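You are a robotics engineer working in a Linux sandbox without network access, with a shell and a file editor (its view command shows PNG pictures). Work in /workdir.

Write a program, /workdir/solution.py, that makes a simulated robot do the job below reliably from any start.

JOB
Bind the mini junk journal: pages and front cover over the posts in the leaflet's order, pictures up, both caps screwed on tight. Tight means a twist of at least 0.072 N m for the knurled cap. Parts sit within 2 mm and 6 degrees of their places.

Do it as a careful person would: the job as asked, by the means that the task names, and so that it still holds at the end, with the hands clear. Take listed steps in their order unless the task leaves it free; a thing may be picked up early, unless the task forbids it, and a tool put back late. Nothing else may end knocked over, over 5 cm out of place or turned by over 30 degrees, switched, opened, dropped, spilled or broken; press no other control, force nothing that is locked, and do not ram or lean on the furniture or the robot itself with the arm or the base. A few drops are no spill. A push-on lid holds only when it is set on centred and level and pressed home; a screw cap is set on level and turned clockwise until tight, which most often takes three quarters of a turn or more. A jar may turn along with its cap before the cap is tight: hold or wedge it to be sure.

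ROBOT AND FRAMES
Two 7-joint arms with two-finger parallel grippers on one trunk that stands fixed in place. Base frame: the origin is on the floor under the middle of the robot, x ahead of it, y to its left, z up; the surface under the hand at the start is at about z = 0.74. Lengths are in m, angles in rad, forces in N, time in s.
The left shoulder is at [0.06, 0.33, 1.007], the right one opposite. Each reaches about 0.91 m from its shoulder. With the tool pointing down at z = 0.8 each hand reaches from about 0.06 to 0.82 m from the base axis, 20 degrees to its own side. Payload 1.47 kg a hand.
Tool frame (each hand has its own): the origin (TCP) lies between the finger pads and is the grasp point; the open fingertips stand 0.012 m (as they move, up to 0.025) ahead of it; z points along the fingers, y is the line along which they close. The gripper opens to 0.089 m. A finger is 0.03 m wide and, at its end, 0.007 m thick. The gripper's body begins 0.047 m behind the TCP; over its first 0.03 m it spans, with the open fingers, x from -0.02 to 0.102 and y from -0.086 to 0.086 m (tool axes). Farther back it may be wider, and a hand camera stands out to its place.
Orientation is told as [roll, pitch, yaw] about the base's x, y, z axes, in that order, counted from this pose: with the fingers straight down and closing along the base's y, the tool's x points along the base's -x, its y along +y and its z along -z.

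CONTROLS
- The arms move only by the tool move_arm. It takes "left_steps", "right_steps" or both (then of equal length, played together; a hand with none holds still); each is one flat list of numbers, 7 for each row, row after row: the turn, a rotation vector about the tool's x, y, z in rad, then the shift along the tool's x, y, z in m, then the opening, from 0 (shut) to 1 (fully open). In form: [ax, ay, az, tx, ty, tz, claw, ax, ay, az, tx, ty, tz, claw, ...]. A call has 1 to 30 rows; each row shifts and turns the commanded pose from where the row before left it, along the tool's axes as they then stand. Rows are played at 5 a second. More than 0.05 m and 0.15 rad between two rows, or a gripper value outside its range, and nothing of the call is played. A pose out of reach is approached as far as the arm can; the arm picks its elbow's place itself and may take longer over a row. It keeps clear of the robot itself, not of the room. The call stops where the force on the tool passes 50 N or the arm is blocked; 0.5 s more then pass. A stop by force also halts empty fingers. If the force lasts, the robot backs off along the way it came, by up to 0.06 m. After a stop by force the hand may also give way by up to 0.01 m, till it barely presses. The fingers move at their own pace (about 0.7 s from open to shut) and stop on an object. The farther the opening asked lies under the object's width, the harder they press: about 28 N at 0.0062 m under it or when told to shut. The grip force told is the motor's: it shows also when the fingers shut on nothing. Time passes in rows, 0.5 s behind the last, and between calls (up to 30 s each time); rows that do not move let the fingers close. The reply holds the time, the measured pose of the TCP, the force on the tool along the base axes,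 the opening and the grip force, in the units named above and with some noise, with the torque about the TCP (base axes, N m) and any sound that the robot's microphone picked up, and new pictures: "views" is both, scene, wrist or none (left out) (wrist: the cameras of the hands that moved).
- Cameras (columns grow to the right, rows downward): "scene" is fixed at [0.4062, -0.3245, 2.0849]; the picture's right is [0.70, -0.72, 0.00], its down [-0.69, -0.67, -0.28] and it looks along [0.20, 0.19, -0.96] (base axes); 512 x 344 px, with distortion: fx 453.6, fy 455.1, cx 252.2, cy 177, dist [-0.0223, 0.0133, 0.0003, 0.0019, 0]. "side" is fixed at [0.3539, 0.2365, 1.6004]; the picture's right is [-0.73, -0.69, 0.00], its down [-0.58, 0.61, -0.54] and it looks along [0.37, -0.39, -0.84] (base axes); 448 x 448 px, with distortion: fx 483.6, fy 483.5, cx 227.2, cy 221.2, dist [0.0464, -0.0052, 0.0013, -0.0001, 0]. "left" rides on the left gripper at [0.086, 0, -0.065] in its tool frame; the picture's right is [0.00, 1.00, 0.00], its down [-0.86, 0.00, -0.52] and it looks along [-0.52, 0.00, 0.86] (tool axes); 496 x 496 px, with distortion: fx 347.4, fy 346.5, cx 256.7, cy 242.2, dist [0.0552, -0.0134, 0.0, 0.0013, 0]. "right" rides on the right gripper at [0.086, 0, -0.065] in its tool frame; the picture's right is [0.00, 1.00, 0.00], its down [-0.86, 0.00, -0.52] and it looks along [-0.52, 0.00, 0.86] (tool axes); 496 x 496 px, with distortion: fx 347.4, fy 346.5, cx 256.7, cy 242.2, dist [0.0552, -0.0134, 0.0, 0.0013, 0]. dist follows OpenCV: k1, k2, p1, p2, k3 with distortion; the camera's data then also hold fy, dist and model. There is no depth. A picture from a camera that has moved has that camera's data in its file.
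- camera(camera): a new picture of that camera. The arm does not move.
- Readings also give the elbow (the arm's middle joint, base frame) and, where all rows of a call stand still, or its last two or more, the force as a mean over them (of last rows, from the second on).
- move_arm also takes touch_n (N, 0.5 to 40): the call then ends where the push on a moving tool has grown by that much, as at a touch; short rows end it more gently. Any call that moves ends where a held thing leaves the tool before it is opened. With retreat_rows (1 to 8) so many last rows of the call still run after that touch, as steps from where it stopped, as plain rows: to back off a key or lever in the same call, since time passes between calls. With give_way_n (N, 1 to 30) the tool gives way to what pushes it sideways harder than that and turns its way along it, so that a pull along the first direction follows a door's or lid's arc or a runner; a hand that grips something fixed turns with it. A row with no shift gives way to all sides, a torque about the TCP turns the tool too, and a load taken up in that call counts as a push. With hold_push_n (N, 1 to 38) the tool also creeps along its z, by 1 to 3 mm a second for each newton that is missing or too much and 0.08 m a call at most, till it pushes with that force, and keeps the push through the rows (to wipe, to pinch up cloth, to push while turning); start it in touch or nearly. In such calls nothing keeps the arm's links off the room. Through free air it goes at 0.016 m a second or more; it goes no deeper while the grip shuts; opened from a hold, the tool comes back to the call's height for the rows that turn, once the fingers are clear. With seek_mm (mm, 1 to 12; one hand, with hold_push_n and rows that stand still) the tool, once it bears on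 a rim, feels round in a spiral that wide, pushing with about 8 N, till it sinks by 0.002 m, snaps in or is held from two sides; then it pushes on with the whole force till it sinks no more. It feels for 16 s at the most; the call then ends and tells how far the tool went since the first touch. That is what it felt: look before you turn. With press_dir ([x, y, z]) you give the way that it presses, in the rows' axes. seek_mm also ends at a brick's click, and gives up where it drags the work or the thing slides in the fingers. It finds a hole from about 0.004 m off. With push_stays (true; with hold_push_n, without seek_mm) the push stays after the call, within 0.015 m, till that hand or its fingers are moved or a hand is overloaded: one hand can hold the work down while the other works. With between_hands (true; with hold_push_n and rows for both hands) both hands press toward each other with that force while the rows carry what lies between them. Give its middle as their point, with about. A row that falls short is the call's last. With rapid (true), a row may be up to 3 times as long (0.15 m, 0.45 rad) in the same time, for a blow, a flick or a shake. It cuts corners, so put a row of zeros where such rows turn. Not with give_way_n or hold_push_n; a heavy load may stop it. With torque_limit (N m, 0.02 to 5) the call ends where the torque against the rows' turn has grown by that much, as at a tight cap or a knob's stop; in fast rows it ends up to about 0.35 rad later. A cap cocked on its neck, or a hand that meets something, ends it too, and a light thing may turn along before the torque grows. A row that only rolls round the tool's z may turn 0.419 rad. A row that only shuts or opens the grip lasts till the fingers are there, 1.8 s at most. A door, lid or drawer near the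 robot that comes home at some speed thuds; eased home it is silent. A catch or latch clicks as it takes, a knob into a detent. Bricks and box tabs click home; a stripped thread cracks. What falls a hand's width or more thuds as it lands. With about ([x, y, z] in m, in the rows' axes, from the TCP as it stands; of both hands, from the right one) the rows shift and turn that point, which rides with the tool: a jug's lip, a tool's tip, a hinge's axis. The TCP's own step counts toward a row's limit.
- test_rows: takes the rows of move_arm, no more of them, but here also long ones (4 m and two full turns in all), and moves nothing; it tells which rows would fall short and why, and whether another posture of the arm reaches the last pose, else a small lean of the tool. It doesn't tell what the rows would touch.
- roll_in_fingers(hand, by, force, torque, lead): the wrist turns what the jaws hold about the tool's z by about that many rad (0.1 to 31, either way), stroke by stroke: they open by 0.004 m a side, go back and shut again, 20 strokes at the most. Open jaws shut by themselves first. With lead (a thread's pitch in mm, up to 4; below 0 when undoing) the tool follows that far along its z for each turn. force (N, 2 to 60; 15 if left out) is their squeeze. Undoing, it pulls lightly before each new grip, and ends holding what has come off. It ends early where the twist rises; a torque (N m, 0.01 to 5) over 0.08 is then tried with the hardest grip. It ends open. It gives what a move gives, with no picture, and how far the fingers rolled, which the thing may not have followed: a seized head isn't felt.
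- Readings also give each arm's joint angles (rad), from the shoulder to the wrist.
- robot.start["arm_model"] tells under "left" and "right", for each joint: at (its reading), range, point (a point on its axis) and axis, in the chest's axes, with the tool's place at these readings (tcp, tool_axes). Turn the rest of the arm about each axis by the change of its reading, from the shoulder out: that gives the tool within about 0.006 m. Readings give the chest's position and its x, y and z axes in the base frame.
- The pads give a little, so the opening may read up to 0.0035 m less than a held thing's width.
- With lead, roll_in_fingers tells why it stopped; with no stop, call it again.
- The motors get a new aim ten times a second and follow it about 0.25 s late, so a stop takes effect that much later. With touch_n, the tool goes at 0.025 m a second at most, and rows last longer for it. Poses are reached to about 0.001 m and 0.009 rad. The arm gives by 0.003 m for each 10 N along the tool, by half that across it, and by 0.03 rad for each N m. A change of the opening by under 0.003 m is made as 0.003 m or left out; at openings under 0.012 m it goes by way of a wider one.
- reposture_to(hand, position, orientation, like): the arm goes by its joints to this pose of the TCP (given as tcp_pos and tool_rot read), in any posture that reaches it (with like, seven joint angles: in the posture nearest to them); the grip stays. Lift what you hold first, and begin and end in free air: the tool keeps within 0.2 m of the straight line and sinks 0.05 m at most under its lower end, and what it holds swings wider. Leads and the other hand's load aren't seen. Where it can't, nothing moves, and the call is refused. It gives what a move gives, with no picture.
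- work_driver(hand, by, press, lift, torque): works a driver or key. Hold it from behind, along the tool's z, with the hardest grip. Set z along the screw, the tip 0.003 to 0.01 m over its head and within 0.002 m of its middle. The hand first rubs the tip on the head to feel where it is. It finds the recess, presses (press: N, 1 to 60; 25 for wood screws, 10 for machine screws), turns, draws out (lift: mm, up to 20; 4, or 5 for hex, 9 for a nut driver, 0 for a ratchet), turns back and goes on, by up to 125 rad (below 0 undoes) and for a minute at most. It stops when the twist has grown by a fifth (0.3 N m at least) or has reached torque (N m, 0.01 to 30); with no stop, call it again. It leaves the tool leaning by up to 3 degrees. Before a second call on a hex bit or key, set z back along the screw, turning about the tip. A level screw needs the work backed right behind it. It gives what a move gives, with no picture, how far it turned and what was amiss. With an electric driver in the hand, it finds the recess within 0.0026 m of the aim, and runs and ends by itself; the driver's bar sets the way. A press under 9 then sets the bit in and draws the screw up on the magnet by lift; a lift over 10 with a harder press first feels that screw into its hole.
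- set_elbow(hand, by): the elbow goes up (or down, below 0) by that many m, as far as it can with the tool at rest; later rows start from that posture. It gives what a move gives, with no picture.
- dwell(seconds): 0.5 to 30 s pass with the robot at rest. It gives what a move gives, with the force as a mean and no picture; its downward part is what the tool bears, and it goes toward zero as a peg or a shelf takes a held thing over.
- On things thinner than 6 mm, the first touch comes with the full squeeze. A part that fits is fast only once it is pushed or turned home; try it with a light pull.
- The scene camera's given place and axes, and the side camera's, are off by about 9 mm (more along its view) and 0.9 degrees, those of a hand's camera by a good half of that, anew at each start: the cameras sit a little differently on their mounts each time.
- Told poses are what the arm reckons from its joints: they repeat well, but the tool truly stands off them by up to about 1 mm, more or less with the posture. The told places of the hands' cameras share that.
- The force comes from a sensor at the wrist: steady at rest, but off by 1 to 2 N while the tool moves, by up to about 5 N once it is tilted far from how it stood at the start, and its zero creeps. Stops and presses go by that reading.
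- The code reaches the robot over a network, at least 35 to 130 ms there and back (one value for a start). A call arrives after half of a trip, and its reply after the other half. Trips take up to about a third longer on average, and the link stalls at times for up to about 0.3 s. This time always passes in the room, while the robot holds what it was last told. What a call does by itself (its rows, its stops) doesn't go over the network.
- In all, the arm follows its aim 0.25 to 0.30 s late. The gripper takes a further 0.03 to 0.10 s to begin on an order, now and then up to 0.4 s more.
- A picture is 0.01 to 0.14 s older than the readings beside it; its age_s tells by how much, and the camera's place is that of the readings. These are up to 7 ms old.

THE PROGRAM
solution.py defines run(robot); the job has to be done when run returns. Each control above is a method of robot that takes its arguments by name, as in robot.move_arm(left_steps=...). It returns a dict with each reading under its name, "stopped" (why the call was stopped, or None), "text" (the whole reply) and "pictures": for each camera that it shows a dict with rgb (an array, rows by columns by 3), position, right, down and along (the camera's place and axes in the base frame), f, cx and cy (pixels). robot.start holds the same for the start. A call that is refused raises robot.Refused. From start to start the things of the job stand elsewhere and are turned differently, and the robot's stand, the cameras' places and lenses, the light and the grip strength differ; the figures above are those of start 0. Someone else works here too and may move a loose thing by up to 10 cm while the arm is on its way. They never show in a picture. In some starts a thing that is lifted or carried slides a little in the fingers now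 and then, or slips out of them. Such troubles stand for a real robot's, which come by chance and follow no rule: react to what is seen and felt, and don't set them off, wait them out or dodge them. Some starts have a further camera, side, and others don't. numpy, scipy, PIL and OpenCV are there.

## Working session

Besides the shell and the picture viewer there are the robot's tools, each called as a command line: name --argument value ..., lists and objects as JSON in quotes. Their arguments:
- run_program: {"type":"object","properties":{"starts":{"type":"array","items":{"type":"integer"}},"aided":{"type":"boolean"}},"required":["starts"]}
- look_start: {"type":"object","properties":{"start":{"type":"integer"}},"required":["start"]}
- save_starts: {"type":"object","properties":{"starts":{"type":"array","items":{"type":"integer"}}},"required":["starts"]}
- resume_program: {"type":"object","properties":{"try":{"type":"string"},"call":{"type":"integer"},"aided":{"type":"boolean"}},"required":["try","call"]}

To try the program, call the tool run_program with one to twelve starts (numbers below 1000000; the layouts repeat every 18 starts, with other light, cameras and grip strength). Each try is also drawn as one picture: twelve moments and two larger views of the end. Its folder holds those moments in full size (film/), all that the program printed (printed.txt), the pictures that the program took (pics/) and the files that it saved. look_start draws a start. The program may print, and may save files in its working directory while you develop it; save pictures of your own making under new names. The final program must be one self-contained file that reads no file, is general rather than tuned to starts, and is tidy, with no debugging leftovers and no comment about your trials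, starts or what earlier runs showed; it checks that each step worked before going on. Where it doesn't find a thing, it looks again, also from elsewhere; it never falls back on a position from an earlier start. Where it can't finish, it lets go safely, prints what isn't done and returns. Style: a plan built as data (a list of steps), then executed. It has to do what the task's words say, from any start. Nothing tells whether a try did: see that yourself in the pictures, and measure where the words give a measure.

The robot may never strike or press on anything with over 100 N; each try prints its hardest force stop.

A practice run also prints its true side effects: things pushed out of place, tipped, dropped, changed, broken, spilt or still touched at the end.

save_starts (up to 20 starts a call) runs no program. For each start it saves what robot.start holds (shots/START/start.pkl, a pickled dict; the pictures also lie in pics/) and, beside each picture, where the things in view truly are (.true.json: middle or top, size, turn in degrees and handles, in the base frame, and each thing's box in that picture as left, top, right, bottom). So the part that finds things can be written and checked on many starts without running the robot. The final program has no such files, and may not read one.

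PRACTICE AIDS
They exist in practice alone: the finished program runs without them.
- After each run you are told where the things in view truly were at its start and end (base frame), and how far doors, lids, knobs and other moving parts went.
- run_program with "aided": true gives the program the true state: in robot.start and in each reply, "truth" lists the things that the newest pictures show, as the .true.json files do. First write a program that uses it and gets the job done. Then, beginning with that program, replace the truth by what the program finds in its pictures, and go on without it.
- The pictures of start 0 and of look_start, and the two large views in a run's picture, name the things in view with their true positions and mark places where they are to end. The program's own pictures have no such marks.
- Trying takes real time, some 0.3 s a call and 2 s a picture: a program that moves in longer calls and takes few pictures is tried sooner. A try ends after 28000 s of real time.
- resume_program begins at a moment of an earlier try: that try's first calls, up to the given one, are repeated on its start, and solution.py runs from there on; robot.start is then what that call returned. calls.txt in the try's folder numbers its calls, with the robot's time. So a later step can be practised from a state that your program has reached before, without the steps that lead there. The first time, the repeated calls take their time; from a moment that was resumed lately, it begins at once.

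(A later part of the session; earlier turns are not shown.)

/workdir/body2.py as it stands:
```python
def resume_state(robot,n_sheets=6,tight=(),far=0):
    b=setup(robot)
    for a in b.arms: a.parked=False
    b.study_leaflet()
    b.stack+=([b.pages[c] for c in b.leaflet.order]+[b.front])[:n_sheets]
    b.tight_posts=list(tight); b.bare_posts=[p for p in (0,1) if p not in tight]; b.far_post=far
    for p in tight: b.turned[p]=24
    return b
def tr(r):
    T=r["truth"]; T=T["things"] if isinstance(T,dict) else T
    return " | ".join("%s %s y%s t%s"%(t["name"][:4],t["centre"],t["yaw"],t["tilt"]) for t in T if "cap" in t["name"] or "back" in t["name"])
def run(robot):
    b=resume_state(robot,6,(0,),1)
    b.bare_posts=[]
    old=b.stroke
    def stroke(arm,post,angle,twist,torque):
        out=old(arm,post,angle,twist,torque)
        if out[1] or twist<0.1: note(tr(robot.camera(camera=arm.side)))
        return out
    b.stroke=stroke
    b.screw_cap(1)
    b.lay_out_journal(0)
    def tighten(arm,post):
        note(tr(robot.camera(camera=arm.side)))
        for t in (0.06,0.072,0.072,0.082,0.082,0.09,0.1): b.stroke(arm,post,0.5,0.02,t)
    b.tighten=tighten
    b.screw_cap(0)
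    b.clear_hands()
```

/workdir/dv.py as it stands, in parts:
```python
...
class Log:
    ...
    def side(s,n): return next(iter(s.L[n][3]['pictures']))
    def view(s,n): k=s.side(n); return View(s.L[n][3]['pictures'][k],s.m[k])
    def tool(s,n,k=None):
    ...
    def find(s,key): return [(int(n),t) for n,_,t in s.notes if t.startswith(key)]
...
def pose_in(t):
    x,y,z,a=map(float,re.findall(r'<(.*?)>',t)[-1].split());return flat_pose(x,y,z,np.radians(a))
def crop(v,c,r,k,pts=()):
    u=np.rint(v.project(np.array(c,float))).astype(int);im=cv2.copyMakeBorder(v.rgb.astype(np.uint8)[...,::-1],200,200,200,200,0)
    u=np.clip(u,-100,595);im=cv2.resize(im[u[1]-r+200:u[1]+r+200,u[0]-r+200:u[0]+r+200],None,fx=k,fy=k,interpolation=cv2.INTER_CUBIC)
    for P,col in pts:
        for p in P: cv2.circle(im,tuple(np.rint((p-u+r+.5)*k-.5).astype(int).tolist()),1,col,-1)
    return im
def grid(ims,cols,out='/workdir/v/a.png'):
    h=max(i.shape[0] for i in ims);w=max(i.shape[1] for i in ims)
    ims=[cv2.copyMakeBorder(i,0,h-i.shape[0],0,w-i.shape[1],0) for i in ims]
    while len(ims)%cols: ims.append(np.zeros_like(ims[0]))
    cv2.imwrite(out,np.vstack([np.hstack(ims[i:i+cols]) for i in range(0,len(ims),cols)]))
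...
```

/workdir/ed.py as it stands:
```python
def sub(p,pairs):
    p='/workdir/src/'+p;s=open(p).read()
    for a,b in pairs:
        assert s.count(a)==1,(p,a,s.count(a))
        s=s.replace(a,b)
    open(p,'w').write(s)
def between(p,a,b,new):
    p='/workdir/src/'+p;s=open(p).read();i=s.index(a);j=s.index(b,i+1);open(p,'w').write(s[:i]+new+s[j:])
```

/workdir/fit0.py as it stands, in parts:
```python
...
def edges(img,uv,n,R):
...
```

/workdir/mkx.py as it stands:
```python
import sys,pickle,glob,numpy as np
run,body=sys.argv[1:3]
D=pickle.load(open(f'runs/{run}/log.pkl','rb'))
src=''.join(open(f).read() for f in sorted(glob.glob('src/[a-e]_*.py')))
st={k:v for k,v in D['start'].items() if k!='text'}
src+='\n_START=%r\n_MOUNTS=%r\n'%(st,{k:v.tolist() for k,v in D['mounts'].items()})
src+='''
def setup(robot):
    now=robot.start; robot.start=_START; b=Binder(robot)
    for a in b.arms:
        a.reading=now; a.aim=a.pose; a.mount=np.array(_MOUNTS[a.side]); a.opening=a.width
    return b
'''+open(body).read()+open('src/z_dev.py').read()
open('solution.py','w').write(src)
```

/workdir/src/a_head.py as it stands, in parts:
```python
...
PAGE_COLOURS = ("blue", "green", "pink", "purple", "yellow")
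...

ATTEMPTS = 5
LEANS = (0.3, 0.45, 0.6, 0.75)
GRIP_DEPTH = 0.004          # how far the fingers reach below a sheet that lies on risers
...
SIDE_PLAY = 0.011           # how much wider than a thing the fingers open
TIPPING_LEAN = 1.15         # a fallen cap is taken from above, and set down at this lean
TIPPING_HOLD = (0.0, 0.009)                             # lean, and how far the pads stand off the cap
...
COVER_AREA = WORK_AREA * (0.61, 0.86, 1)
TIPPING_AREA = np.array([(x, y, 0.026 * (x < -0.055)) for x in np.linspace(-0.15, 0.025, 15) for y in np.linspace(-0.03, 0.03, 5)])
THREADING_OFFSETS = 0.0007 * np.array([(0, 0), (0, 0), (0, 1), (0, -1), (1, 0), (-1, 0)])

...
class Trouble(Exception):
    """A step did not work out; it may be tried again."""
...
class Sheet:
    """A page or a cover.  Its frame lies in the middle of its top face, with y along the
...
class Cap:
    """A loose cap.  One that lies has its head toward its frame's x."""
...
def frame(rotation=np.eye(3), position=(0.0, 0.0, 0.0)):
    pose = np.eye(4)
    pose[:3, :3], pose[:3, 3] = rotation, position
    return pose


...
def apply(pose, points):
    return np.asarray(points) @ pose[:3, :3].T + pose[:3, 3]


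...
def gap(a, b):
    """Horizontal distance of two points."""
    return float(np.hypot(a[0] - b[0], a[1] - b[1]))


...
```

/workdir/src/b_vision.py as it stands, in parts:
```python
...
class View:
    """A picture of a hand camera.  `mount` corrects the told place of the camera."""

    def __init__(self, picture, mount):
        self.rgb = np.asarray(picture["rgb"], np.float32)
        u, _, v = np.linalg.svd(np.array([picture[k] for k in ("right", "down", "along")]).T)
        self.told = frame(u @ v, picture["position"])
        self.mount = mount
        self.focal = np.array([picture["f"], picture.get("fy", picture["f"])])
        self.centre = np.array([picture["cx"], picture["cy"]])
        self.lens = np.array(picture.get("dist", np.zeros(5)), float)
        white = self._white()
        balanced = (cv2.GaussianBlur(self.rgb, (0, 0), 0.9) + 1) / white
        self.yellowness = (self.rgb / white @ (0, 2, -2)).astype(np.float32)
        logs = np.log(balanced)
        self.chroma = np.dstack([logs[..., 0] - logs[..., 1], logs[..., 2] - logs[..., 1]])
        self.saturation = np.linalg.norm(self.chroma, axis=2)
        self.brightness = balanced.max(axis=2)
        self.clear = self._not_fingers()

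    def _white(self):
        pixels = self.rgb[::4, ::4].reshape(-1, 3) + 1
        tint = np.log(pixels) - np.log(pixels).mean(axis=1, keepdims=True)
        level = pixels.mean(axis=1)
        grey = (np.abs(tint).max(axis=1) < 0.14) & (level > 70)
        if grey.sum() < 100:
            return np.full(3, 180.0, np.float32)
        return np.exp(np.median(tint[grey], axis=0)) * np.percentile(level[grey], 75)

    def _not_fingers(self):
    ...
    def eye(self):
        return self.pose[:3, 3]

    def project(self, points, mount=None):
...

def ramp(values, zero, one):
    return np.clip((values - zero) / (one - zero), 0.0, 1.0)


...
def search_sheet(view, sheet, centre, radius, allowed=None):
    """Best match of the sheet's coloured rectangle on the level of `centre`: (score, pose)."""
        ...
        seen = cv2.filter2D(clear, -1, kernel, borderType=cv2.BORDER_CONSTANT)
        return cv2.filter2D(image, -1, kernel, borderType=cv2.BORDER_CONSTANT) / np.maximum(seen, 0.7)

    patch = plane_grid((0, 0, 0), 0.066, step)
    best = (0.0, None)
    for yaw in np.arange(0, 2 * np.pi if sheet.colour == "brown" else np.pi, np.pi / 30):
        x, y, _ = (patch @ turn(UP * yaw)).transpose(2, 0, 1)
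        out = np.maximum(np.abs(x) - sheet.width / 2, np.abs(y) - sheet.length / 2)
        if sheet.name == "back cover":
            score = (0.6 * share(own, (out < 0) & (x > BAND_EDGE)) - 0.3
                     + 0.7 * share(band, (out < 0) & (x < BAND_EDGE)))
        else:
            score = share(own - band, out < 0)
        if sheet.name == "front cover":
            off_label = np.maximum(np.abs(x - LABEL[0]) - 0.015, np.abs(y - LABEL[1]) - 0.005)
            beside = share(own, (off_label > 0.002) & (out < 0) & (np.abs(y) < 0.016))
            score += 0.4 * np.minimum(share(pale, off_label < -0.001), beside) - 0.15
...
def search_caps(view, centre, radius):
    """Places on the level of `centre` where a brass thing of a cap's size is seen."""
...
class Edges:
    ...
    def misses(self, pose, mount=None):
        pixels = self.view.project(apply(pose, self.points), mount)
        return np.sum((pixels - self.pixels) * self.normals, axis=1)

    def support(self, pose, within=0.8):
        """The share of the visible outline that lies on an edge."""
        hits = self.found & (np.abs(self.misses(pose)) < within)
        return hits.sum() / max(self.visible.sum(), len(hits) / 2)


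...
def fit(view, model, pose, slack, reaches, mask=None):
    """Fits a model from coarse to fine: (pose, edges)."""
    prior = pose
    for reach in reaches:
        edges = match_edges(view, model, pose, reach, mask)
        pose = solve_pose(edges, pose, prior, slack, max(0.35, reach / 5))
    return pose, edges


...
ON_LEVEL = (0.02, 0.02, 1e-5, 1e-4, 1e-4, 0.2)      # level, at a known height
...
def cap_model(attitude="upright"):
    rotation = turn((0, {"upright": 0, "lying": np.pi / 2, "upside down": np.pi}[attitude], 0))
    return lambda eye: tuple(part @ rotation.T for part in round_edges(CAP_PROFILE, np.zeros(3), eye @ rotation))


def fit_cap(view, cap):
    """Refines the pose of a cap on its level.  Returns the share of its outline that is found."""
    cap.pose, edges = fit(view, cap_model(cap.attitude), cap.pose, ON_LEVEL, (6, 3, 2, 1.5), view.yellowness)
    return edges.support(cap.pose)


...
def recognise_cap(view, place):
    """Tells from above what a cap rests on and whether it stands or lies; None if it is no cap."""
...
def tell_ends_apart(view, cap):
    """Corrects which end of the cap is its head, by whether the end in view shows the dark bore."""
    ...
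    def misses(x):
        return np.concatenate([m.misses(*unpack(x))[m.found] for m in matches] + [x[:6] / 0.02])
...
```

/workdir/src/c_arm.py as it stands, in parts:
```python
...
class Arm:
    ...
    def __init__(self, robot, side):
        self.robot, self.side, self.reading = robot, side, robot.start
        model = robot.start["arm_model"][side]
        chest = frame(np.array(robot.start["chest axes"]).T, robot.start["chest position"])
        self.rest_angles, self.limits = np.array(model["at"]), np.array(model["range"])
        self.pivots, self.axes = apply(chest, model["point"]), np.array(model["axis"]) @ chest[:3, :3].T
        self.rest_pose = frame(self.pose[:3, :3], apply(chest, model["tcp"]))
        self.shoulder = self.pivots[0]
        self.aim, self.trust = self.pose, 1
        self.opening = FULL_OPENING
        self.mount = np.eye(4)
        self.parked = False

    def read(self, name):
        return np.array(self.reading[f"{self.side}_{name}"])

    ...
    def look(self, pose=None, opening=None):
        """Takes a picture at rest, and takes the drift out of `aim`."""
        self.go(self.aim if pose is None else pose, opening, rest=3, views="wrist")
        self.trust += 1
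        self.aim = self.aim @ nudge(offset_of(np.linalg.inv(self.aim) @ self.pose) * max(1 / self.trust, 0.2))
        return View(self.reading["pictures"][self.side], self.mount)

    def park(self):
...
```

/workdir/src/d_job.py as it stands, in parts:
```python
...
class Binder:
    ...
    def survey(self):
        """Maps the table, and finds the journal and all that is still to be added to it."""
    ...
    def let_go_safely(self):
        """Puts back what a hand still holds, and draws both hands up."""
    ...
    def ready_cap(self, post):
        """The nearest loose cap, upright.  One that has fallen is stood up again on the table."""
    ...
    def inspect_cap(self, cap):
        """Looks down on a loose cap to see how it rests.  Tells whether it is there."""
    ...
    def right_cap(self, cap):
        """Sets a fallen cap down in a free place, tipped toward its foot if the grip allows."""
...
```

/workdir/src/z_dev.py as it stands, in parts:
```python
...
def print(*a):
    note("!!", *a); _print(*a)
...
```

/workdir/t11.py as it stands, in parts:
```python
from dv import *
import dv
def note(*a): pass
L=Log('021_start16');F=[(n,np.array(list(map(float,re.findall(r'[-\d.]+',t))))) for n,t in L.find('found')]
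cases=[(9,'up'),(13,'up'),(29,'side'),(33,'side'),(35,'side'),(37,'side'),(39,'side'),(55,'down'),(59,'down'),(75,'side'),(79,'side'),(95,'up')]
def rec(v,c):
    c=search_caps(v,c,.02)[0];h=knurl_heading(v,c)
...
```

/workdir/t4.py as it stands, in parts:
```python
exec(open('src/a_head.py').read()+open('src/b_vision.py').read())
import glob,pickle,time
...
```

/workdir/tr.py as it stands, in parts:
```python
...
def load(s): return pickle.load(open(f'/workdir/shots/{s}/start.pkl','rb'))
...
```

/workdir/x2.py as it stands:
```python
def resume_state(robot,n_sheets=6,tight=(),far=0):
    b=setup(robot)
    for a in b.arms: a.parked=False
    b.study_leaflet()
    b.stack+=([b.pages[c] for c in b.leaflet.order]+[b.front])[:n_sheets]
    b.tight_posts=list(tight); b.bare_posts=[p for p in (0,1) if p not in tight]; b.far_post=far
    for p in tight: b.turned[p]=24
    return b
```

View /workdir/v/a.png

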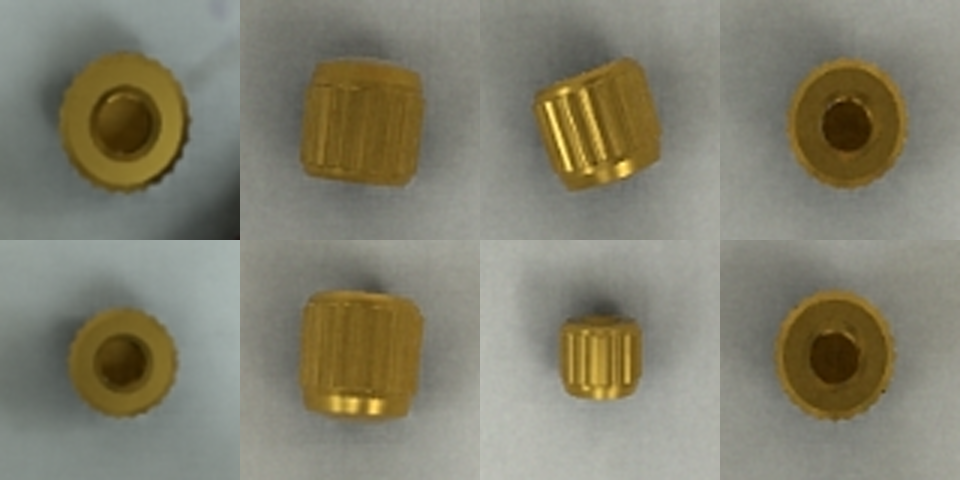

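```bash
cd /workdir; grep -B4 -A3 "!! see" runs/026_start101/notes.txt | cut -c1-150; grep -B5 -A6 "!! set" runs/026_start101/notes.txt | cut -c1-150;  grep -B3 -A9 "!! turn" runs/026_start108/notes.txt | grep -v STOP| cut -c1-150; grep -h "tight after" runs/026_*/notes.txt | awk '{printf "%s ",$5}'; echo; grep -h "recognise" runs/026_*/notes.txt | awk '{printf "%s ",$4}'; echo;  grep -h "held cap" runs/026_*/notes.txt | awk '{printf "%s ",$5}'; echo; grep -h "cap down" runs/026_*/notes.txt | awk '{printf "%s ",$8}'; echo; python3 - <<'E'
from dv import *
L=Log('026_start103')
ims=[]
for n,c in ((284,(0.7067,-0.1976,.7464)),(364,(0.7488,-0.2955,.7464)),(235,(0.6511,-0.1639,0.7464))):
    v=L.view(n);p=search_caps(v,np.array(c),0.025)[0]
    for att in ('upright','upside down'):
        cap=Cap(frame(position=p),att)
        pose,e=fit(v,cap_model(att),cap.pose,ON_LEVEL,(6,3,2,1.5),v.yellowness)
        print(n,att,v.eye-p,e.support(pose),np.percentile(e.misses(pose)[e.found],[10,50,90]),e.found.mean())
    ims.append(crop(v,c,30,5,[(v.project(apply(pose,e.points)),(0,0,255)),(e.pixels[e.found],(0,255,0))]))
grid(ims,3)
E
```

```text
468 930s tight after 25.8
473 937s == see that cover and caps are in place
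476 942s locate front cover 0.920 0.714 <0.6716 -0.0785 0.7560 89.4>
476 942s cap 0.444 <0.6415 -0.0971 0.7624 89.9>
476 942s !! see that cover and caps are in place: the cap is not where it should be
478 945s == see that cover and caps are in place
481 948s locate front cover 0.926 0.714 <0.6719 -0.0786 0.7560 89.4>
481 948s cap 0.667 <0.6418 -0.0973 0.7624 97.1>
345 656s inspect upright <0.7627 -0.2254 0.7464 60.0>
349 663s locate front cover 0.947 0.759 <0.6689 -0.0773 0.7560 90.1>
349 663s cap grip right 0.130 (0.3, 0.0)
353 670s cap 0.986 <0.7623 -0.2255 0.7464 63.3>
356 675s take cap 0.0075 0.0000 [-0.358 0.265 -0.542] [0.500 0.500 0.200]
356 675s !! set the second cap on its post: the cap is not between the fingers
358 678s == set the second cap on its post
363 688s survey front cover 0.881 <0.6672 -0.0758 0.7560 89.9>
363 688s caps [0.753 -0.277 0.746]
367 700s recognise [1.1 0.500 0.466] <0.7533 -0.2764 0.7464 75.9>
367 700s inspect upright <0.7533 -0.2764 0.7464 75.9>
371 705s locate front cover 0.949 0.768 <0.6688 -0.0771 0.7560 90.2>
317 593s shift right -1.2 1.8 0.0000
322 605s take journal 0.0129 17.1 [0.867 0.108 1.5] [-0.500 0.400 2.3]
326 614s !! turn the journal round: stopped in row 11 (right hand): the held thing left the tool; the commanded pose is now the measured one
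328 616s == turn the journal round
333 627s survey front cover 0.846 <0.6474 -0.1031 0.7560 21.5>
333 627s caps [0.861 0.0067 0.746]
337 640s locate front cover 0.950 0.714 <0.6462 -0.1071 0.7560 21.5>
337 640s spot 0.532 <0.6440 -0.1120 0.7430 90.0> 3.7
337 640s shift right -0.410 0.785 0.0000
342 651s take journal 0.0129 16.4 [-0.317 -0.145 -0.510] [-0.100 0.600 0.300]
354 668s locate front cover 0.911 0.759 <0.6437 -0.1118 0.7560 90.7>
354 668s spot 0.532 <0.6440 -0.1120 0.7430 90.0> 0.534
24.9 25.0 25.8 25.8 25.5 25.6 24.8 25.1 25.8 25.6 25.6 25.2 24.8 25.1 25.1 25.9 25.5 25.2 24.9 25.8 
[1.1 [1.1 [1.1 [1.1 [1.1 [0.976 [1.1 [1.1 [0.663 [0.413 [0.302 [0.0800 [0.601 [0.455 [0.455 [0.483 [0.0800 [1.1 [0.913 [1.1 [1.1 [0.976 [1.1 [1.1 [1.1 [1.1 [1.1 [1.1 [1.1 [1.1 [1.1 [1.1 
0.417 0.444 0.444 0.526 0.395 0.395 0.556 0.500 0.528 0.444 0.389 0.389 0.810 0.667 0.395 0.712 0.750 0.667 0.472 0.528 0.500 0.500 0.472 0.750 
-2.7] -2.0] -5.4] -4.1] -1.8] -2.5] -4.1] -5.3] -5.3] -3.7] -3.5] -5.3] -5.5] -2.6] -2.5] -5.2] -5.3] -3.5] -4.2] -5.5] -2.0] -2.7] -2.2] -5.3] 
284 upright [-0.    0.    0.13] 0.0 [-3.38 -3.23 -3.04] 1.0
284 upside down [-0.    0.    0.13] 0.020833333333333332 [-1.16 -1.09 -0.99] 1.0
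364 upright [-0.    0.    0.13] 0.0 [-2.19 -2.06 -1.93] 1.0
364 upside down [-0.    0.    0.13] 0.0 [-1.21 -1.1  -0.96] 1.0
235 upright [0.   0.   0.12] 0.6666666666666666 [-1.02 -0.67 -0.35] 1.0
235 upside down [0.   0.   0.12] 0.8958333333333334 [-0.78 -0.4  -0.11] 1.0
```

View /workdir/v/a.png

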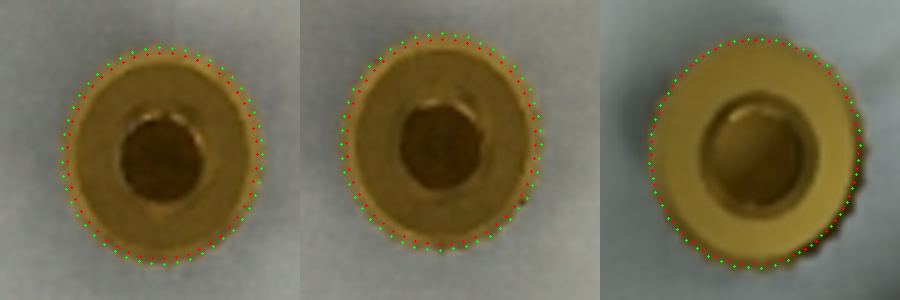

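```bash
cd /workdir; cat > p.py <<'E'
from ed import *
sub('b_vision.py',[
('''    """A picture of a hand camera.  `mount` corrects the told place of the camera."""

    def __init__(self, picture, mount):''','''    """A picture of a hand camera.  `mount` corrects the camera's told place, `cast` its colours."""

    def __init__(self, picture, mount, cast):'''),
('''        white = self._white()
''','''        white = self._white(cast)
'''),
('''    def _white(self):
        pixels = self.rgb[::4, ::4].reshape(-1, 3) + 1
        tint = np.log(pixels) - np.log(pixels).mean(axis=1, keepdims=True)
        level = pixels.mean(axis=1)
        grey = (np.abs(tint).max(axis=1) < 0.14) & (level > 70)
        if grey.sum() < 100:
            return np.full(3, 180.0, np.float32)
        return np.exp(np.median(tint[grey], axis=0)) * np.percentile(level[grey], 75)
''','''    def _white(self, cast):
        tint, level = tints_and_levels(self.rgb)
        grey = (np.abs(tint - cast).max(axis=1) < 0.12) & (level > 0.5 * np.percentile(level, 95))
        if grey.sum() < 100:
            return np.exp(cast) * np.percentile(level, 95)
        return np.exp(np.median(tint[grey], axis=0)) * np.percentile(level[grey], 75)
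'''),
('''def ramp(values, zero, one):''','''def tints_and_levels(rgb):
    pixels = np.asarray(rgb, np.float32)[::4, ::4].reshape(-1, 3) + 1
    return np.log(pixels) - np.log(pixels).mean(axis=1, keepdims=True), pixels.mean(axis=1)


def colour_cast(picture):
    """The tint of the table top, from a picture that mostly shows it."""
    tint, level = tints_and_levels(picture["rgb"])
    return np.median(tint[level > np.percentile(level, 60)], axis=0)


def ramp(values, zero, one):'''),
('''    cap.pose, edges = fit(view, cap_model(cap.attitude), cap.pose, ON_LEVEL, (6, 3, 2, 1.5), view.yellowness)
    return edges.support(cap.pose)
''','''    slack = (*ON_LEVEL[:5], 0.2 if cap.attitude == "lying" else 1e-4)
    cap.pose, edges = fit(view, cap_model(cap.attitude), cap.pose, slack, (6, 3, 2, 2), view.yellowness)
    return edges.support(cap.pose, halo=np.clip(-np.median(edges.misses(cap.pose)), 0.0, 1.2))
'''),
('''    def support(self, pose, within=0.8):
        """The share of the visible outline that lies on an edge."""
        hits = self.found & (np.abs(self.misses(pose)) < within)''','''    def support(self, pose, within=0.8, halo=0.0):
        """The share of the visible outline that lies on an edge, or `halo` pixels inside one."""
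        hits = self.found & (np.abs(self.misses(pose) + halo) < within)'''),
])
sub('c_arm.py',[('''        self.mount = np.eye(4)
''','''        self.mount, self.cast = np.eye(4), None
'''),
('''        return View(self.reading["pictures"][self.side], self.mount)
''','''        picture = self.reading["pictures"][self.side]
        self.cast = colour_cast(picture) if self.cast is None else self.cast
        return View(picture, self.mount, self.cast)
''')])
s=open('dv.py').read()
s=s.replace("return View(s.L[n][3]['pictures'][k],s.m[k])","return View(s.L[n][3]['pictures'][k],s.m[k],s.cast(k))\n    def cast(s,k): return colour_cast(next(e[3]['pictures'][k] for e in s.L.values() if k in (e[3].get('pictures') or {})))")
open('dv.py','w').write(s)
s=open('mkx.py').read()
s=s.replace("src+='''\ndef setup","import dv\nsrc+='_CASTS=%r\\n'%{k:dv.Log(run).cast(k).tolist() for k in ('left','right')}\nsrc+='''\ndef setup").replace("a.opening=a.width","a.opening=a.width; a.cast=np.array(_CASTS[a.side])")
open('mkx.py','w').write(s)
E
python3 p.py; cat > t13.py <<'E'
from dv import *
import dv
out=[]
def nt(*a): out.append(a)
dv.note=nt
for run in ['026_start%d'%k for k in range(100,112)]:
    L=Log(run); print(run,L.cast('left'),L.cast('right'),end=' ')
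    for n,t in L.find('recognise'):
        v=L.view(n);p=search_caps(v,pose_in(t)[:3,3],0.025)[0];out.clear()
        c=recognise_cap(v,p)
        if c: tell_ends_apart(v,c)
        print(('\n  ' if '103' in run else '')+str(np.array(out[0][1])),c and c.attitude[:4],end=' ')
    print()
L=Log('026_start106');v=L.view(23)
for c in PAGE_COLOURS: print(c,search_sheet(v,Sheet(c,c,0.0544,0.094,0.002),np.array([0.66,v.eye[1],0.76]),0.25)[0])
for nm in ('front cover','back cover'): print(nm,search_sheet(v,Sheet(nm,'brown',0.056,0.096,0.003),np.array([0.66,v.eye[1],0.76 if nm[0]=='f' else 0.743]),0.3)[0])
print(search_caps(v,np.array([0.7,v.eye[1],0.746]),0.35))
E
python3 t13.py
```

```text
026_start100 [-0.01  0.01 -0.  ] [-0.    0.02 -0.01] [1.08 0.53 0.42] upri [1.08 0.53 0.47] upri 
026_start101 [ 0.04  0.01 -0.05] [ 0.04  0.01 -0.05] [1.08 0.41 0.5 ] upri [1.08 0.5  0.47] upri [1.08 0.47 0.45] upri 
026_start102 [-0.03  0.    0.02] [-0.02  0.    0.02] [1.08 0.43 0.49] upri [1.08 0.44 0.43] upri 
026_start103 [-0.04  0.03  0.  ] [ 0.01  0.02 -0.03] 
  [1.08 0.42 0.34] upri 
  [0.83 0.45 0.36] upsi 
  [0.46 0.81 0.73] lyin 
  [0.52 0.81 0.83] lyin 
  [0.52 0.34 0.35] None 
  [0.98 0.42 0.44] upsi 
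  [0.46 0.83 0.76] lyin 
  [0.41 0.85 0.72] lyin 
  [0.33 0.79 0.76] lyin 
  [0.5  0.31 0.35] None 
026_start104 [-0.    0.01 -0.  ] [ 0.02  0.   -0.02] [1.08 0.48 0.44] upri [1.08 0.41 0.51] upri 
026_start105 [ 0.05  0.01 -0.06] [ 0.04  0.   -0.05] [1.08 0.51 0.42] upri [1.08 0.53 0.43] upri [1.08 0.41 0.48] upri 
026_start106 [ 0.2  -0.02 -0.18] [ 0.02  0.01 -0.03] 
026_start107 [ 0.01  0.02 -0.03] [ 0.03  0.01 -0.04] [1.08 0.49 0.58] upri [1.08 0.4  0.56] upri 
026_start108 [-0.01 -0.    0.01] [-0.05  0.    0.05] [1.02 0.56 0.47] upri [1.08 0.52 0.53] upri 
026_start109 [ 0.    0.01 -0.02] [ 0.04 -0.01 -0.03] [1.08 0.38 0.47] upri [1.08 0.43 0.48] upri 
026_start110 [ 0.01  0.01 -0.03] [-0.    0.01 -0.01] [1.08 0.42 0.53] upri [1.08 0.47 0.44] upri 
026_start111 [ 0.01  0.01 -0.02] [ 0.03  0.   -0.03] [1.08 0.47 0.45] upri [1.08 0.47 0.51] upri 
blue 0.0
green 0.0
pink 0.8216559886932373
purple 0.3471548557281494
yellow 0.8581270575523376
front cover 0.8763337135314941
back cover 0.7958270907402039
[array([0.83, 0.05, 0.75]), array([ 0.81, -0.17,  0.75])]
```

save_starts --starts '[200,201,202,203,204,205,206,207,208,209,210,211,212,213,214,215,216,217,218,219]'

```text
shots/200: start.pkl, pics/000_scene.true.json, pics/000_right.true.json, pics/000_left.true.json, pics/000_side.true.json
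shots/201: start.pkl, pics/000_scene.true.json, pics/000_right.true.json, pics/000_left.true.json, pics/000_side.true.json
shots/202: start.pkl, pics/000_scene.true.json, pics/000_right.true.json, pics/000_left.true.json, pics/000_side.true.json
shots/203: start.pkl, pics/000_scene.true.json, pics/000_right.true.json, pics/000_left.true.json, pics/000_side.true.json
shots/204: start.pkl, pics/000_scene.true.json, pics/000_right.true.json, pics/000_left.true.json, pics/000_side.true.json
shots/205: start.pkl, pics/000_scene.true.json, pics/000_right.true.json, pics/000_left.true.json, pics/000_side.true.json
shots/206: start.pkl, pics/000_scene.true.json, pics/000_right.true.json, pics/000_left.true.json, pics/000_side.true.json
shots/207: start.pkl, pics/000_scene.true.json, pics/000_right.true.json, pics/000_left.true.json, pics/000_side.true.json
shots/208: start.pkl, pics/000_scene.true.json, pics/000_right.true.json, pics/000_left.true.json, pics/000_side.true.json
shots/209: start.pkl, pics/000_scene.true.json, pics/000_right.true.json, pics/000_left.true.json, pics/000_side.true.json
shots/210: start.pkl, pics/000_scene.true.json, pics/000_right.true.json, pics/000_left.true.json, pics/000_side.true.json
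shots/211: start.pkl, pics/000_scene.true.json, pics/000_right.true.json, pics/000_left.true.json, pics/000_side.true.json
shots/212: start.pkl, pics/000_scene.true.json, pics/000_right.true.json, pics/000_left.true.json, pics/000_side.true.json
shots/213: start.pkl, pics/000_scene.true.json, pics/000_right.true.json, pics/000_left.true.json, pics/000_side.true.json
shots/214: start.pkl, pics/000_scene.true.json, pics/000_right.true.json, pics/000_left.true.json, pics/000_side.true.json
shots/215: start.pkl, pics/000_scene.true.json, pics/000_right.true.json, pics/000_left.true.json, pics/000_side.true.json
shots/216: start.pkl, pics/000_scene.true.json, pics/000_right.true.json, pics/000_left.true.json, pics/000_side.true.json
shots/217: start.pkl, pics/000_scene.true.json, pics/000_right.true.json, pics/000_left.true.json, pics/000_side.true.json
shots/218: start.pkl, pics/000_scene.true.json, pics/000_right.true.json, pics/000_left.true.json, pics/000_side.true.json
shots/219: start.pkl, pics/000_scene.true.json, pics/000_right.true.json, pics/000_left.true.json, pics/000_side.true.json
```

```bash
cd /workdir; python3 - <<'E'
from dv import *
L=Log('026_start103')
for n,c in ((284,(0.7067,-0.1976,.7464)),(364,(0.7488,-0.2955,.7464)),(235,(0.6511,-0.1639,0.7464)),(212,(0.6585,-0.1853,.7464))):
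    v=L.view(n);p=search_caps(v,np.array(c),0.025)[0]
    for att in ('upright','upside down'):
        pose,e=fit(v,cap_model(att),frame(position=p),(*ON_LEVEL[:5],1e-4),(6,3,2,2),v.yellowness)
        print(n,att,1e3*(pose[:3,3]-p),np.percentile(e.misses(pose),[5,25,50,75,95]),e.found.mean())
E
cat > t14.py <<'E'
from dv import *
import os
R=[]
for d in sorted(glob.glob('shots/*'),key=lambda s:int(s.split('/')[1])):
    S=pickle.load(open(d+'/start.pkl','rb'))
    for k in ('left','right'):
        p=S['pictures'][k];g=np.asarray(p['rgb'],np.float32);t,l=tints_and_levels(g)
        gray=g.mean(2);br=gray>np.percentile(gray,70)
        noise=np.median(np.abs(gray-cv2.GaussianBlur(gray,(0,0),1.5))[br])
        gx=np.hypot(*np.gradient(cv2.GaussianBlur(gray,(0,0),0.6)));sharp=np.percentile(gx,99.8)/np.percentile(gray,90)
        R.append((int(d.split('/')[1]),k,*colour_cast(p),np.percentile(l,90),noise,sharp,(g.max(2)>253).mean()))
A=np.array([r[2:] for r in R]);print(len(R));print(np.percentile(A,[0,5,50,95,100],axis=0))
for j,nm in enumerate('r g b level noise sharp clip'.split()):
    o=np.argsort(A[:,j]);print(nm,[(R[i][0],R[i][1][0],round(float(A[i,j]),2)) for i in (*o[:2],*o[-3:])])
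E
python3 t14.py
```

```text
284 upright [0.27 0.18 0.  ] [-2.22 -2.   -1.31 -0.32  0.05] 0.9583333333333334
284 upside down [0.16 0.13 0.  ] [-1.96 -1.71 -1.11 -0.33  0.07] 1.0
364 upright [0.35 0.04 0.  ] [-2.29 -2.06 -1.31 -0.35  0.09] 0.8958333333333334
364 upside down [0.21 0.02 0.  ] [-2.   -1.81 -1.08 -0.33  0.04] 1.0
235 upright [ 0.21 -0.14  0.  ] [-1.51 -1.13 -0.4  -0.19  0.02] 1.0
235 upside down [0.23 0.11 0.  ] [-0.88 -0.62 -0.28 -0.15 -0.01] 1.0
212 upright [0.12 0.04 0.  ] [-0.69 -0.49 -0.27 -0.17  0.06] 1.0
212 upside down [0.14 0.12 0.  ] [-0.39 -0.2  -0.01  0.13  0.33] 1.0
116
[[ -0.06  -0.01  -0.1  124.67   0.42   0.21   0.  ]
 [ -0.03  -0.    -0.07 159.08   0.46   0.22   0.  ]
 [  0.03   0.01  -0.04 180.75   0.93   0.28   0.  ]
 [  0.07   0.02   0.02 215.42   1.51   0.35   0.  ]
 [  0.11   0.03   0.04 233.     1.66   0.39   0.06]]
r [(54, 'r', -0.06), (54, 'l', -0.05), (35, 'r', 0.08), (202, 'l', 0.09), (29, 'r', 0.11)]
g [(29, 'r', -0.01), (0, 'l', -0.01), (54, 'l', 0.03), (1, 'l', 0.03), (218, 'l', 0.03)]
b [(29, 'r', -0.1), (202, 'l', -0.09), (54, 'r', 0.03), (212, 'r', 0.04), (17, 'l', 0.04)]
level [(201, 'r', 124.67), (200, 'r', 140.33), (36, 'r', 225.67), (205, 'r', 230.67), (8, 'r', 233.0)]
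noise [(209, 'r', 0.42), (9, 'r', 0.43), (3, 'r', 1.58), (211, 'r', 1.6), (215, 'r', 1.66)]
sharp [(11, 'r', 0.21), (216, 'r', 0.21), (214, 'l', 0.37), (201, 'r', 0.37), (23, 'r', 0.39)]
clip [(0, 'l', 0.0), (0, 'r', 0.0), (210, 'l', 0.0), (205, 'r', 0.02), (8, 'r', 0.06)]
```

```bash
cd /workdir; cat > p.py <<'E'
from ed import *
sub('b_vision.py',[('''max(0.35, reach / 5))''','''max(0.35 if mask is None else 1.0, reach / 5))''')])
E
python3 p.py; python3 t13.py | sed -n 4,15p; ls runs/026_start106/pics | head -30 | tr '\n' ' '; python3 - <<'E'
from dv import *
for run in ('026_start106','026_start105','026_start103'):
  L=Log(run)
  for k in ('left','right'):
    C=np.array([colour_cast(e[3]['pictures'][k]) for e in L.L.values() if k in (e[3].get('pictures') or {})])
    print(run,k,C[:,0])
E
```

```text
026_start103 [-0.04  0.03  0.  ] [ 0.01  0.02 -0.03] 
  [1.08 0.42 0.35] upri 
  [1.08 0.44 0.41] upsi 
  [0.43 0.8  0.71] lyin 
  [0.57 0.74 0.8 ] lyin 
  [0.89 0.37 0.34] upsi 
  [1.08 0.42 0.43] upsi 
  [0.5  0.78 0.69] lyin 
  [0.61 0.83 0.72] lyin 
  [0.33 0.79 0.72] lyin 
  [0.75 0.35 0.37] upsi 
026_start104 [-0.    0.01 -0.  ] [ 0.02  0.   -0.02] [1.08 0.49 0.44] upri [1.08 0.43 0.52] upri 
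000_left.json 000_left.png 000_right.json 000_right.png 000_scene.json 000_scene.png 000_side.json 000_side.png 004_right.json 004_right.png 006_right.json 006_right.png 009_right.json 009_right.png 011_right.json 011_right.png 014_right.json 014_right.png 017_right.json 017_right.png 020_right.json 020_right.png 022_right.json 022_right.png 025_right.json 025_right.png 031_left.json 031_left.png 033_left.json 033_left.png 026_start106 left [0.2 0.2 0.2 0.2 0.2]
026_start106 right [0.02 0.02 0.02 0.02 0.02 0.02 0.02 0.02 0.02]
026_start105 left [0.05 0.05 0.05 0.05 0.05 0.05 0.05 0.05 0.05 0.05 0.05 0.05 0.05 0.05 0.05 0.05 0.05 0.05 0.05 0.05]
026_start105 right [0.04 0.04 0.05 0.05 0.05 0.04 0.05 0.05 0.05 0.05 0.05 0.05 0.05 0.05 0.04 0.04 0.05 0.04 0.04 0.05 0.04 0.04 0.05 0.05 0.05 0.05 0.04 0.05 0.04 0.05 0.04
 0.05 0.04 0.05 0.05 0.05 0.05 0.05 0.05 0.05 0.05 0.05 0.05 0.05 0.05 0.05 0.05 0.05 0.05 0.05 0.05 0.05 0.05 0.05 0.04 0.05 0.04 0.05 0.05 0.05 0.05 0.04]
026_start103 left [-0.04 -0.04 -0.03 -0.04 -0.04 -0.03 -0.04 -0.04 -0.04 -0.04 -0.04 -0.04 -0.03 -0.03 -0.03 -0.04 -0.04 -0.04 -0.03 -0.03 -0.04 -0.04 -0.04 -0.03 -0.03 -0.04
 -0.04 -0.04 -0.04 -0.04 -0.04 -0.04 -0.04 -0.04]
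026_start103 right [0.01 0.01 0.01 0.01 0.01 0.01 0.01 0.02 0.01 0.01 0.01 0.01 0.01 0.   0.   0.   0.01 0.01 0.   0.01 0.   0.01 0.01 0.   0.01 0.   0.01 0.01 0.01 0.01 0.01
 0.   0.   0.01 0.   0.   0.   0.   0.   0.   0.01 0.   0.   0.   0.01 0.   0.01 0.01 0.01 0.01 0.01]
```

save_starts --starts '[106]'

```text
shots/106: start.pkl, pics/000_scene.true.json, pics/000_right.true.json, pics/000_left.true.json, pics/000_side.true.json
```

save_starts --starts '[220,221,222,223,224,225,226,227,228,229,230,231,232,233,234,235,236,237,238,239]'

```text
shots/220: start.pkl, pics/000_scene.true.json, pics/000_right.true.json, pics/000_left.true.json, pics/000_side.true.json
shots/221: start.pkl, pics/000_scene.true.json, pics/000_right.true.json, pics/000_left.true.json, pics/000_side.true.json
shots/222: start.pkl, pics/000_scene.true.json, pics/000_right.true.json, pics/000_left.true.json, pics/000_side.true.json
shots/223: start.pkl, pics/000_scene.true.json, pics/000_right.true.json, pics/000_left.true.json, pics/000_side.true.json
shots/224: start.pkl, pics/000_scene.true.json, pics/000_right.true.json, pics/000_left.true.json, pics/000_side.true.json
shots/225: start.pkl, pics/000_scene.true.json, pics/000_right.true.json, pics/000_left.true.json, pics/000_side.true.json
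shots/226: start.pkl, pics/000_scene.true.json, pics/000_right.true.json, pics/000_left.true.json, pics/000_side.true.json
shots/227: start.pkl, pics/000_scene.true.json, pics/000_right.true.json, pics/000_left.true.json, pics/000_side.true.json
shots/228: start.pkl, pics/000_scene.true.json, pics/000_right.true.json, pics/000_left.true.json, pics/000_side.true.json
shots/229: start.pkl, pics/000_scene.true.json, pics/000_right.true.json, pics/000_left.true.json, pics/000_side.true.json
shots/230: start.pkl, pics/000_scene.true.json, pics/000_right.true.json, pics/000_left.true.json, pics/000_side.true.json
shots/231: start.pkl, pics/000_scene.true.json, pics/000_right.true.json, pics/000_left.true.json, pics/000_side.true.json
shots/232: start.pkl, pics/000_scene.true.json, pics/000_right.true.json, pics/000_left.true.json, pics/000_side.true.json
shots/233: start.pkl, pics/000_scene.true.json, pics/000_right.true.json, pics/000_left.true.json, pics/000_side.true.json
shots/234: start.pkl, pics/000_scene.true.json, pics/000_right.true.json, pics/000_left.true.json, pics/000_side.true.json
shots/235: start.pkl, pics/000_scene.true.json, pics/000_right.true.json, pics/000_left.true.json, pics/000_side.true.json
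shots/236: start.pkl, pics/000_scene.true.json, pics/000_right.true.json, pics/000_left.true.json, pics/000_side.true.json
shots/237: start.pkl, pics/000_scene.true.json, pics/000_right.true.json, pics/000_left.true.json, pics/000_side.true.json
shots/238: start.pkl, pics/000_scene.true.json, pics/000_right.true.json, pics/000_left.true.json, pics/000_side.true.json
shots/239: start.pkl, pics/000_scene.true.json, pics/000_right.true.json, pics/000_left.true.json, pics/000_side.true.json
```

save_starts --starts '[240,241,242,243,244,245,246,247,248,249,250,251,252,253,254,255,256,257,258,259]'

```text
shots/240: start.pkl, pics/000_scene.true.json, pics/000_right.true.json, pics/000_left.true.json, pics/000_side.true.json
shots/241: start.pkl, pics/000_scene.true.json, pics/000_right.true.json, pics/000_left.true.json, pics/000_side.true.json
shots/242: start.pkl, pics/000_scene.true.json, pics/000_right.true.json, pics/000_left.true.json, pics/000_side.true.json
shots/243: start.pkl, pics/000_scene.true.json, pics/000_right.true.json, pics/000_left.true.json, pics/000_side.true.json
shots/244: start.pkl, pics/000_scene.true.json, pics/000_right.true.json, pics/000_left.true.json, pics/000_side.true.json
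shots/245: start.pkl, pics/000_scene.true.json, pics/000_right.true.json, pics/000_left.true.json, pics/000_side.true.json
shots/246: start.pkl, pics/000_scene.true.json, pics/000_right.true.json, pics/000_left.true.json, pics/000_side.true.json
shots/247: start.pkl, pics/000_scene.true.json, pics/000_right.true.json, pics/000_left.true.json, pics/000_side.true.json
shots/248: start.pkl, pics/000_scene.true.json, pics/000_right.true.json, pics/000_left.true.json, pics/000_side.true.json
shots/249: start.pkl, pics/000_scene.true.json, pics/000_right.true.json, pics/000_left.true.json, pics/000_side.true.json
shots/250: start.pkl, pics/000_scene.true.json, pics/000_right.true.json, pics/000_left.true.json, pics/000_side.true.json
shots/251: start.pkl, pics/000_scene.true.json, pics/000_right.true.json, pics/000_left.true.json, pics/000_side.true.json
shots/252: start.pkl, pics/000_scene.true.json, pics/000_right.true.json, pics/000_left.true.json, pics/000_side.true.json
shots/253: start.pkl, pics/000_scene.true.json, pics/000_right.true.json, pics/000_left.true.json, pics/000_side.true.json
shots/254: start.pkl, pics/000_scene.true.json, pics/000_right.true.json, pics/000_left.true.json, pics/000_side.true.json
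shots/255: start.pkl, pics/000_scene.true.json, pics/000_right.true.json, pics/000_left.true.json, pics/000_side.true.json
shots/256: start.pkl, pics/000_scene.true.json, pics/000_right.true.json, pics/000_left.true.json, pics/000_side.true.json
shots/257: start.pkl, pics/000_scene.true.json, pics/000_right.true.json, pics/000_left.true.json, pics/000_side.true.json
shots/258: start.pkl, pics/000_scene.true.json, pics/000_right.true.json, pics/000_left.true.json, pics/000_side.true.json
shots/259: start.pkl, pics/000_scene.true.json, pics/000_right.true.json, pics/000_left.true.json, pics/000_side.true.json
```

save_starts --starts '[260,261,262,263,264,265,266,267,268,269,270,271,272,273,274,275,276,277,278,279]'

```text
shots/260: start.pkl, pics/000_scene.true.json, pics/000_right.true.json, pics/000_left.true.json, pics/000_side.true.json
shots/261: start.pkl, pics/000_scene.true.json, pics/000_right.true.json, pics/000_left.true.json, pics/000_side.true.json
shots/262: start.pkl, pics/000_scene.true.json, pics/000_right.true.json, pics/000_left.true.json, pics/000_side.true.json
shots/263: start.pkl, pics/000_scene.true.json, pics/000_right.true.json, pics/000_left.true.json, pics/000_side.true.json
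shots/264: start.pkl, pics/000_scene.true.json, pics/000_right.true.json, pics/000_left.true.json, pics/000_side.true.json
shots/265: start.pkl, pics/000_scene.true.json, pics/000_right.true.json, pics/000_left.true.json, pics/000_side.true.json
shots/266: start.pkl, pics/000_scene.true.json, pics/000_right.true.json, pics/000_left.true.json, pics/000_side.true.json
shots/267: start.pkl, pics/000_scene.true.json, pics/000_right.true.json, pics/000_left.true.json, pics/000_side.true.json
shots/268: start.pkl, pics/000_scene.true.json, pics/000_right.true.json, pics/000_left.true.json, pics/000_side.true.json
shots/269: start.pkl, pics/000_scene.true.json, pics/000_right.true.json, pics/000_left.true.json, pics/000_side.true.json
shots/270: start.pkl, pics/000_scene.true.json, pics/000_right.true.json, pics/000_left.true.json, pics/000_side.true.json
shots/271: start.pkl, pics/000_scene.true.json, pics/000_right.true.json, pics/000_left.true.json, pics/000_side.true.json
shots/272: start.pkl, pics/000_scene.true.json, pics/000_right.true.json, pics/000_left.true.json, pics/000_side.true.json
shots/273: start.pkl, pics/000_scene.true.json, pics/000_right.true.json, pics/000_left.true.json, pics/000_side.true.json
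shots/274: start.pkl, pics/000_scene.true.json, pics/000_right.true.json, pics/000_left.true.json, pics/000_side.true.json
shots/275: start.pkl, pics/000_scene.true.json, pics/000_right.true.json, pics/000_left.true.json, pics/000_side.true.json
shots/276: start.pkl, pics/000_scene.true.json, pics/000_right.true.json, pics/000_left.true.json, pics/000_side.true.json
shots/277: start.pkl, pics/000_scene.true.json, pics/000_right.true.json, pics/000_left.true.json, pics/000_side.true.json
shots/278: start.pkl, pics/000_scene.true.json, pics/000_right.true.json, pics/000_left.true.json, pics/000_side.true.json
shots/279: start.pkl, pics/000_scene.true.json, pics/000_right.true.json, pics/000_left.true.json, pics/000_side.true.json
```

```bash
cd /workdir; python3 t14.py; python3 - <<'E'
from dv import *
R=[]
for d in sorted(glob.glob('shots/*'),key=lambda s:int(s.split('/')[1])):
    S=pickle.load(open(d+'/start.pkl','rb'))
    for k in ('scene','side'):
        if k in S['pictures']:
            p=S['pictures'][k];g=np.asarray(p['rgb'],np.float32);t,l=tints_and_levels(g);gray=g.mean(2);br=gray>np.percentile(gray,70)
            R.append((*colour_cast(p),np.percentile(l,90),np.median(np.abs(gray-cv2.GaussianBlur(gray,(0,0),1.5))[br])))
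print(len(R));print(np.percentile(R,[0,1,5,50,95,99,100],axis=0))
E
```

```text
238
[[ -0.07  -0.02  -0.18 124.67   0.39   0.2    0.  ]
 [ -0.04  -0.    -0.09 159.9    0.46   0.22   0.  ]
 [  0.03   0.01  -0.04 183.     0.9    0.29   0.  ]
 [  0.07   0.02   0.03 216.67   1.53   0.35   0.  ]
 [  0.2    0.03   0.07 233.     1.68   0.39   0.07]]
r [(254, 'l', -0.07), (276, 'r', -0.07), (265, 'r', 0.1), (29, 'r', 0.11), (106, 'l', 0.2)]
g [(106, 'l', -0.02), (226, 'l', -0.01), (268, 'r', 0.03), (228, 'r', 0.03), (218, 'l', 0.03)]
b [(106, 'l', -0.18), (265, 'r', -0.12), (276, 'r', 0.05), (254, 'r', 0.06), (254, 'l', 0.07)]
level [(201, 'r', 124.67), (200, 'r', 140.33), (255, 'r', 231.33), (266, 'r', 232.67), (8, 'r', 233.0)]
noise [(226, 'r', 0.39), (239, 'l', 0.42), (211, 'r', 1.6), (215, 'r', 1.66), (257, 'r', 1.68)]
sharp [(234, 'r', 0.2), (262, 'l', 0.21), (228, 'r', 0.37), (201, 'r', 0.37), (23, 'r', 0.39)]
clip [(0, 'l', 0.0), (0, 'r', 0.0), (106, 'l', 0.03), (8, 'r', 0.06), (255, 'r', 0.07)]
238
[[ -0.09  -0.02  -0.13 154.     0.48]
 [ -0.06  -0.01  -0.11 156.91   0.52]
 [ -0.04  -0.    -0.08 165.27   0.59]
 [  0.02   0.01  -0.03 189.     0.94]
 [  0.07   0.02   0.02 213.77   1.73]
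 [  0.11   0.03   0.05 226.98   1.83]
 [  0.13   0.03   0.08 236.67   1.94]]
```

```bash
cd /workdir; cat > p.py <<'E'
from ed import *
sub('a_head.py',[('ATTEMPTS = 5\n','ATTEMPTS = 12\n'),
('TIPPING_LEAN = 1.15 ','TIPPING_LEAN = 1.0  '),
('''TIPPING_AREA = np.array([(x, y, 0.026 * (x < -0.055)) for x in np.linspace(-0.15, 0.025, 15) for y in np.linspace(-0.03, 0.03, 5)])
''','''TIPPING_AREA = np.array([(x, y, 0.0) if x > -0.05 else (x, 2 * y, 0.026)        # under the leaning hand
                         for x in np.linspace(-0.2, 0.025, 19) for y in np.linspace(-0.025, 0.025, 7)])
''')])
E
python3 p.py
cat > body.py <<'E'
def run(robot):
    global TIPPING_LEAN
    b=resume_state(robot,6,(),0)
    cap=b.ready_cap(0)
    for k,TIPPING_LEAN in enumerate([1.0]*8+[0.93]*4+[1.05]*4):
        try:
            was=cap.attitude
            if was=="upright":
                cap.attitude="upside down"
                t=globals()["tell_ends_apart"]; globals()["tell_ends_apart"]=lambda v,c:None
                m=globals()["cap_model"]; globals()["cap_model"]=lambda a="upright":m("upright")
                try: b.right_cap(cap)
                finally: globals()["tell_ends_apart"]=t; globals()["cap_model"]=m
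            else: b.right_cap(cap)
            if not b.inspect_cap(cap): raise Trouble("lost")
            note("RESULT",TIPPING_LEAN,was,"->",cap.attitude)
        except Trouble as e:
            note("RESULT trouble",e); b.let_go_safely(); b.survey()
            cap=min(b.loose_caps,key=lambda c:gap(c.place,cap.place)); b.inspect_cap(cap)
E
cat x2.py body.py > body2.py; python3 mkx.py 026_start103 body2.py
```

```text
(no output)
```

resume_program --try "026_start103" --call 203

```text
start 103: the program ran to its end; ended at 843 s after 283 calls; force stops 0; side effects: none; picture: runs/032_start103/film.png
truly, at the start (base frame, m): back cover middle [0.749, -0.214, 0.752], turned 25.0 degrees; blue journal page middle [0.601, -0.393, 0.759], turned -92.0 degrees; yellow journal page middle [0.604, -0.038, 0.759], turned -113.0 degrees; green journal page middle [0.599, -0.488, 0.759], turned -92.0 degrees; pink journal page middle [0.68, 0.136, 0.759], turned -113.0 degrees; purple journal page middle [0.604, -0.298, 0.759], turned -92.0 degrees; front cover middle [0.645, 0.047, 0.759], turned -113.0 degrees; knurled cap middle [0.659, -0.184, 0.747], turned -177.0 degrees; knurled cap middle [0.73, -0.394, 0.747], turned -164.0 degrees; drying board middle [0.605, -0.393, 0.749], turned -92.0 degrees; drying board middle [0.645, 0.047, 0.749], turned -113.0 degrees
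truly, at the end (base frame, m): back cover middle [0.571, -0.18, 0.752], turned -78.0 degrees; blue journal page middle [0.568, -0.181, 0.744], turned -78.0 degrees; yellow journal page middle [0.584, -0.187, 0.746], turned -91.0 degrees; green journal page middle [0.585, -0.186, 0.748], turned -92.0 degrees; pink journal page middle [0.581, -0.184, 0.758], turned -91.0 degrees; purple journal page middle [0.582, -0.184, 0.76], turned -91.0 degrees; front cover middle [0.586, -0.185, 0.761], turned -92.0 degrees; knurled cap middle [0.715, -0.266, 0.747], turned 97.0 degrees; knurled cap middle [0.73, -0.394, 0.747], turned -164.0 degrees; drying board middle [0.605, -0.393, 0.749], turned -92.0 degrees; leaflet middle [0.961, -0.31, 0.873], turned -77.0 degrees; drying board middle [0.645, 0.047, 0.749], turned -113.0 degrees
```

```bash
cd /workdir; grep -E "RESULT|righted|Error|line " runs/027_start103/notes.txt | cut -c1-150
```

```text
grep: runs/027_start103/notes.txt: No such file or directory
```

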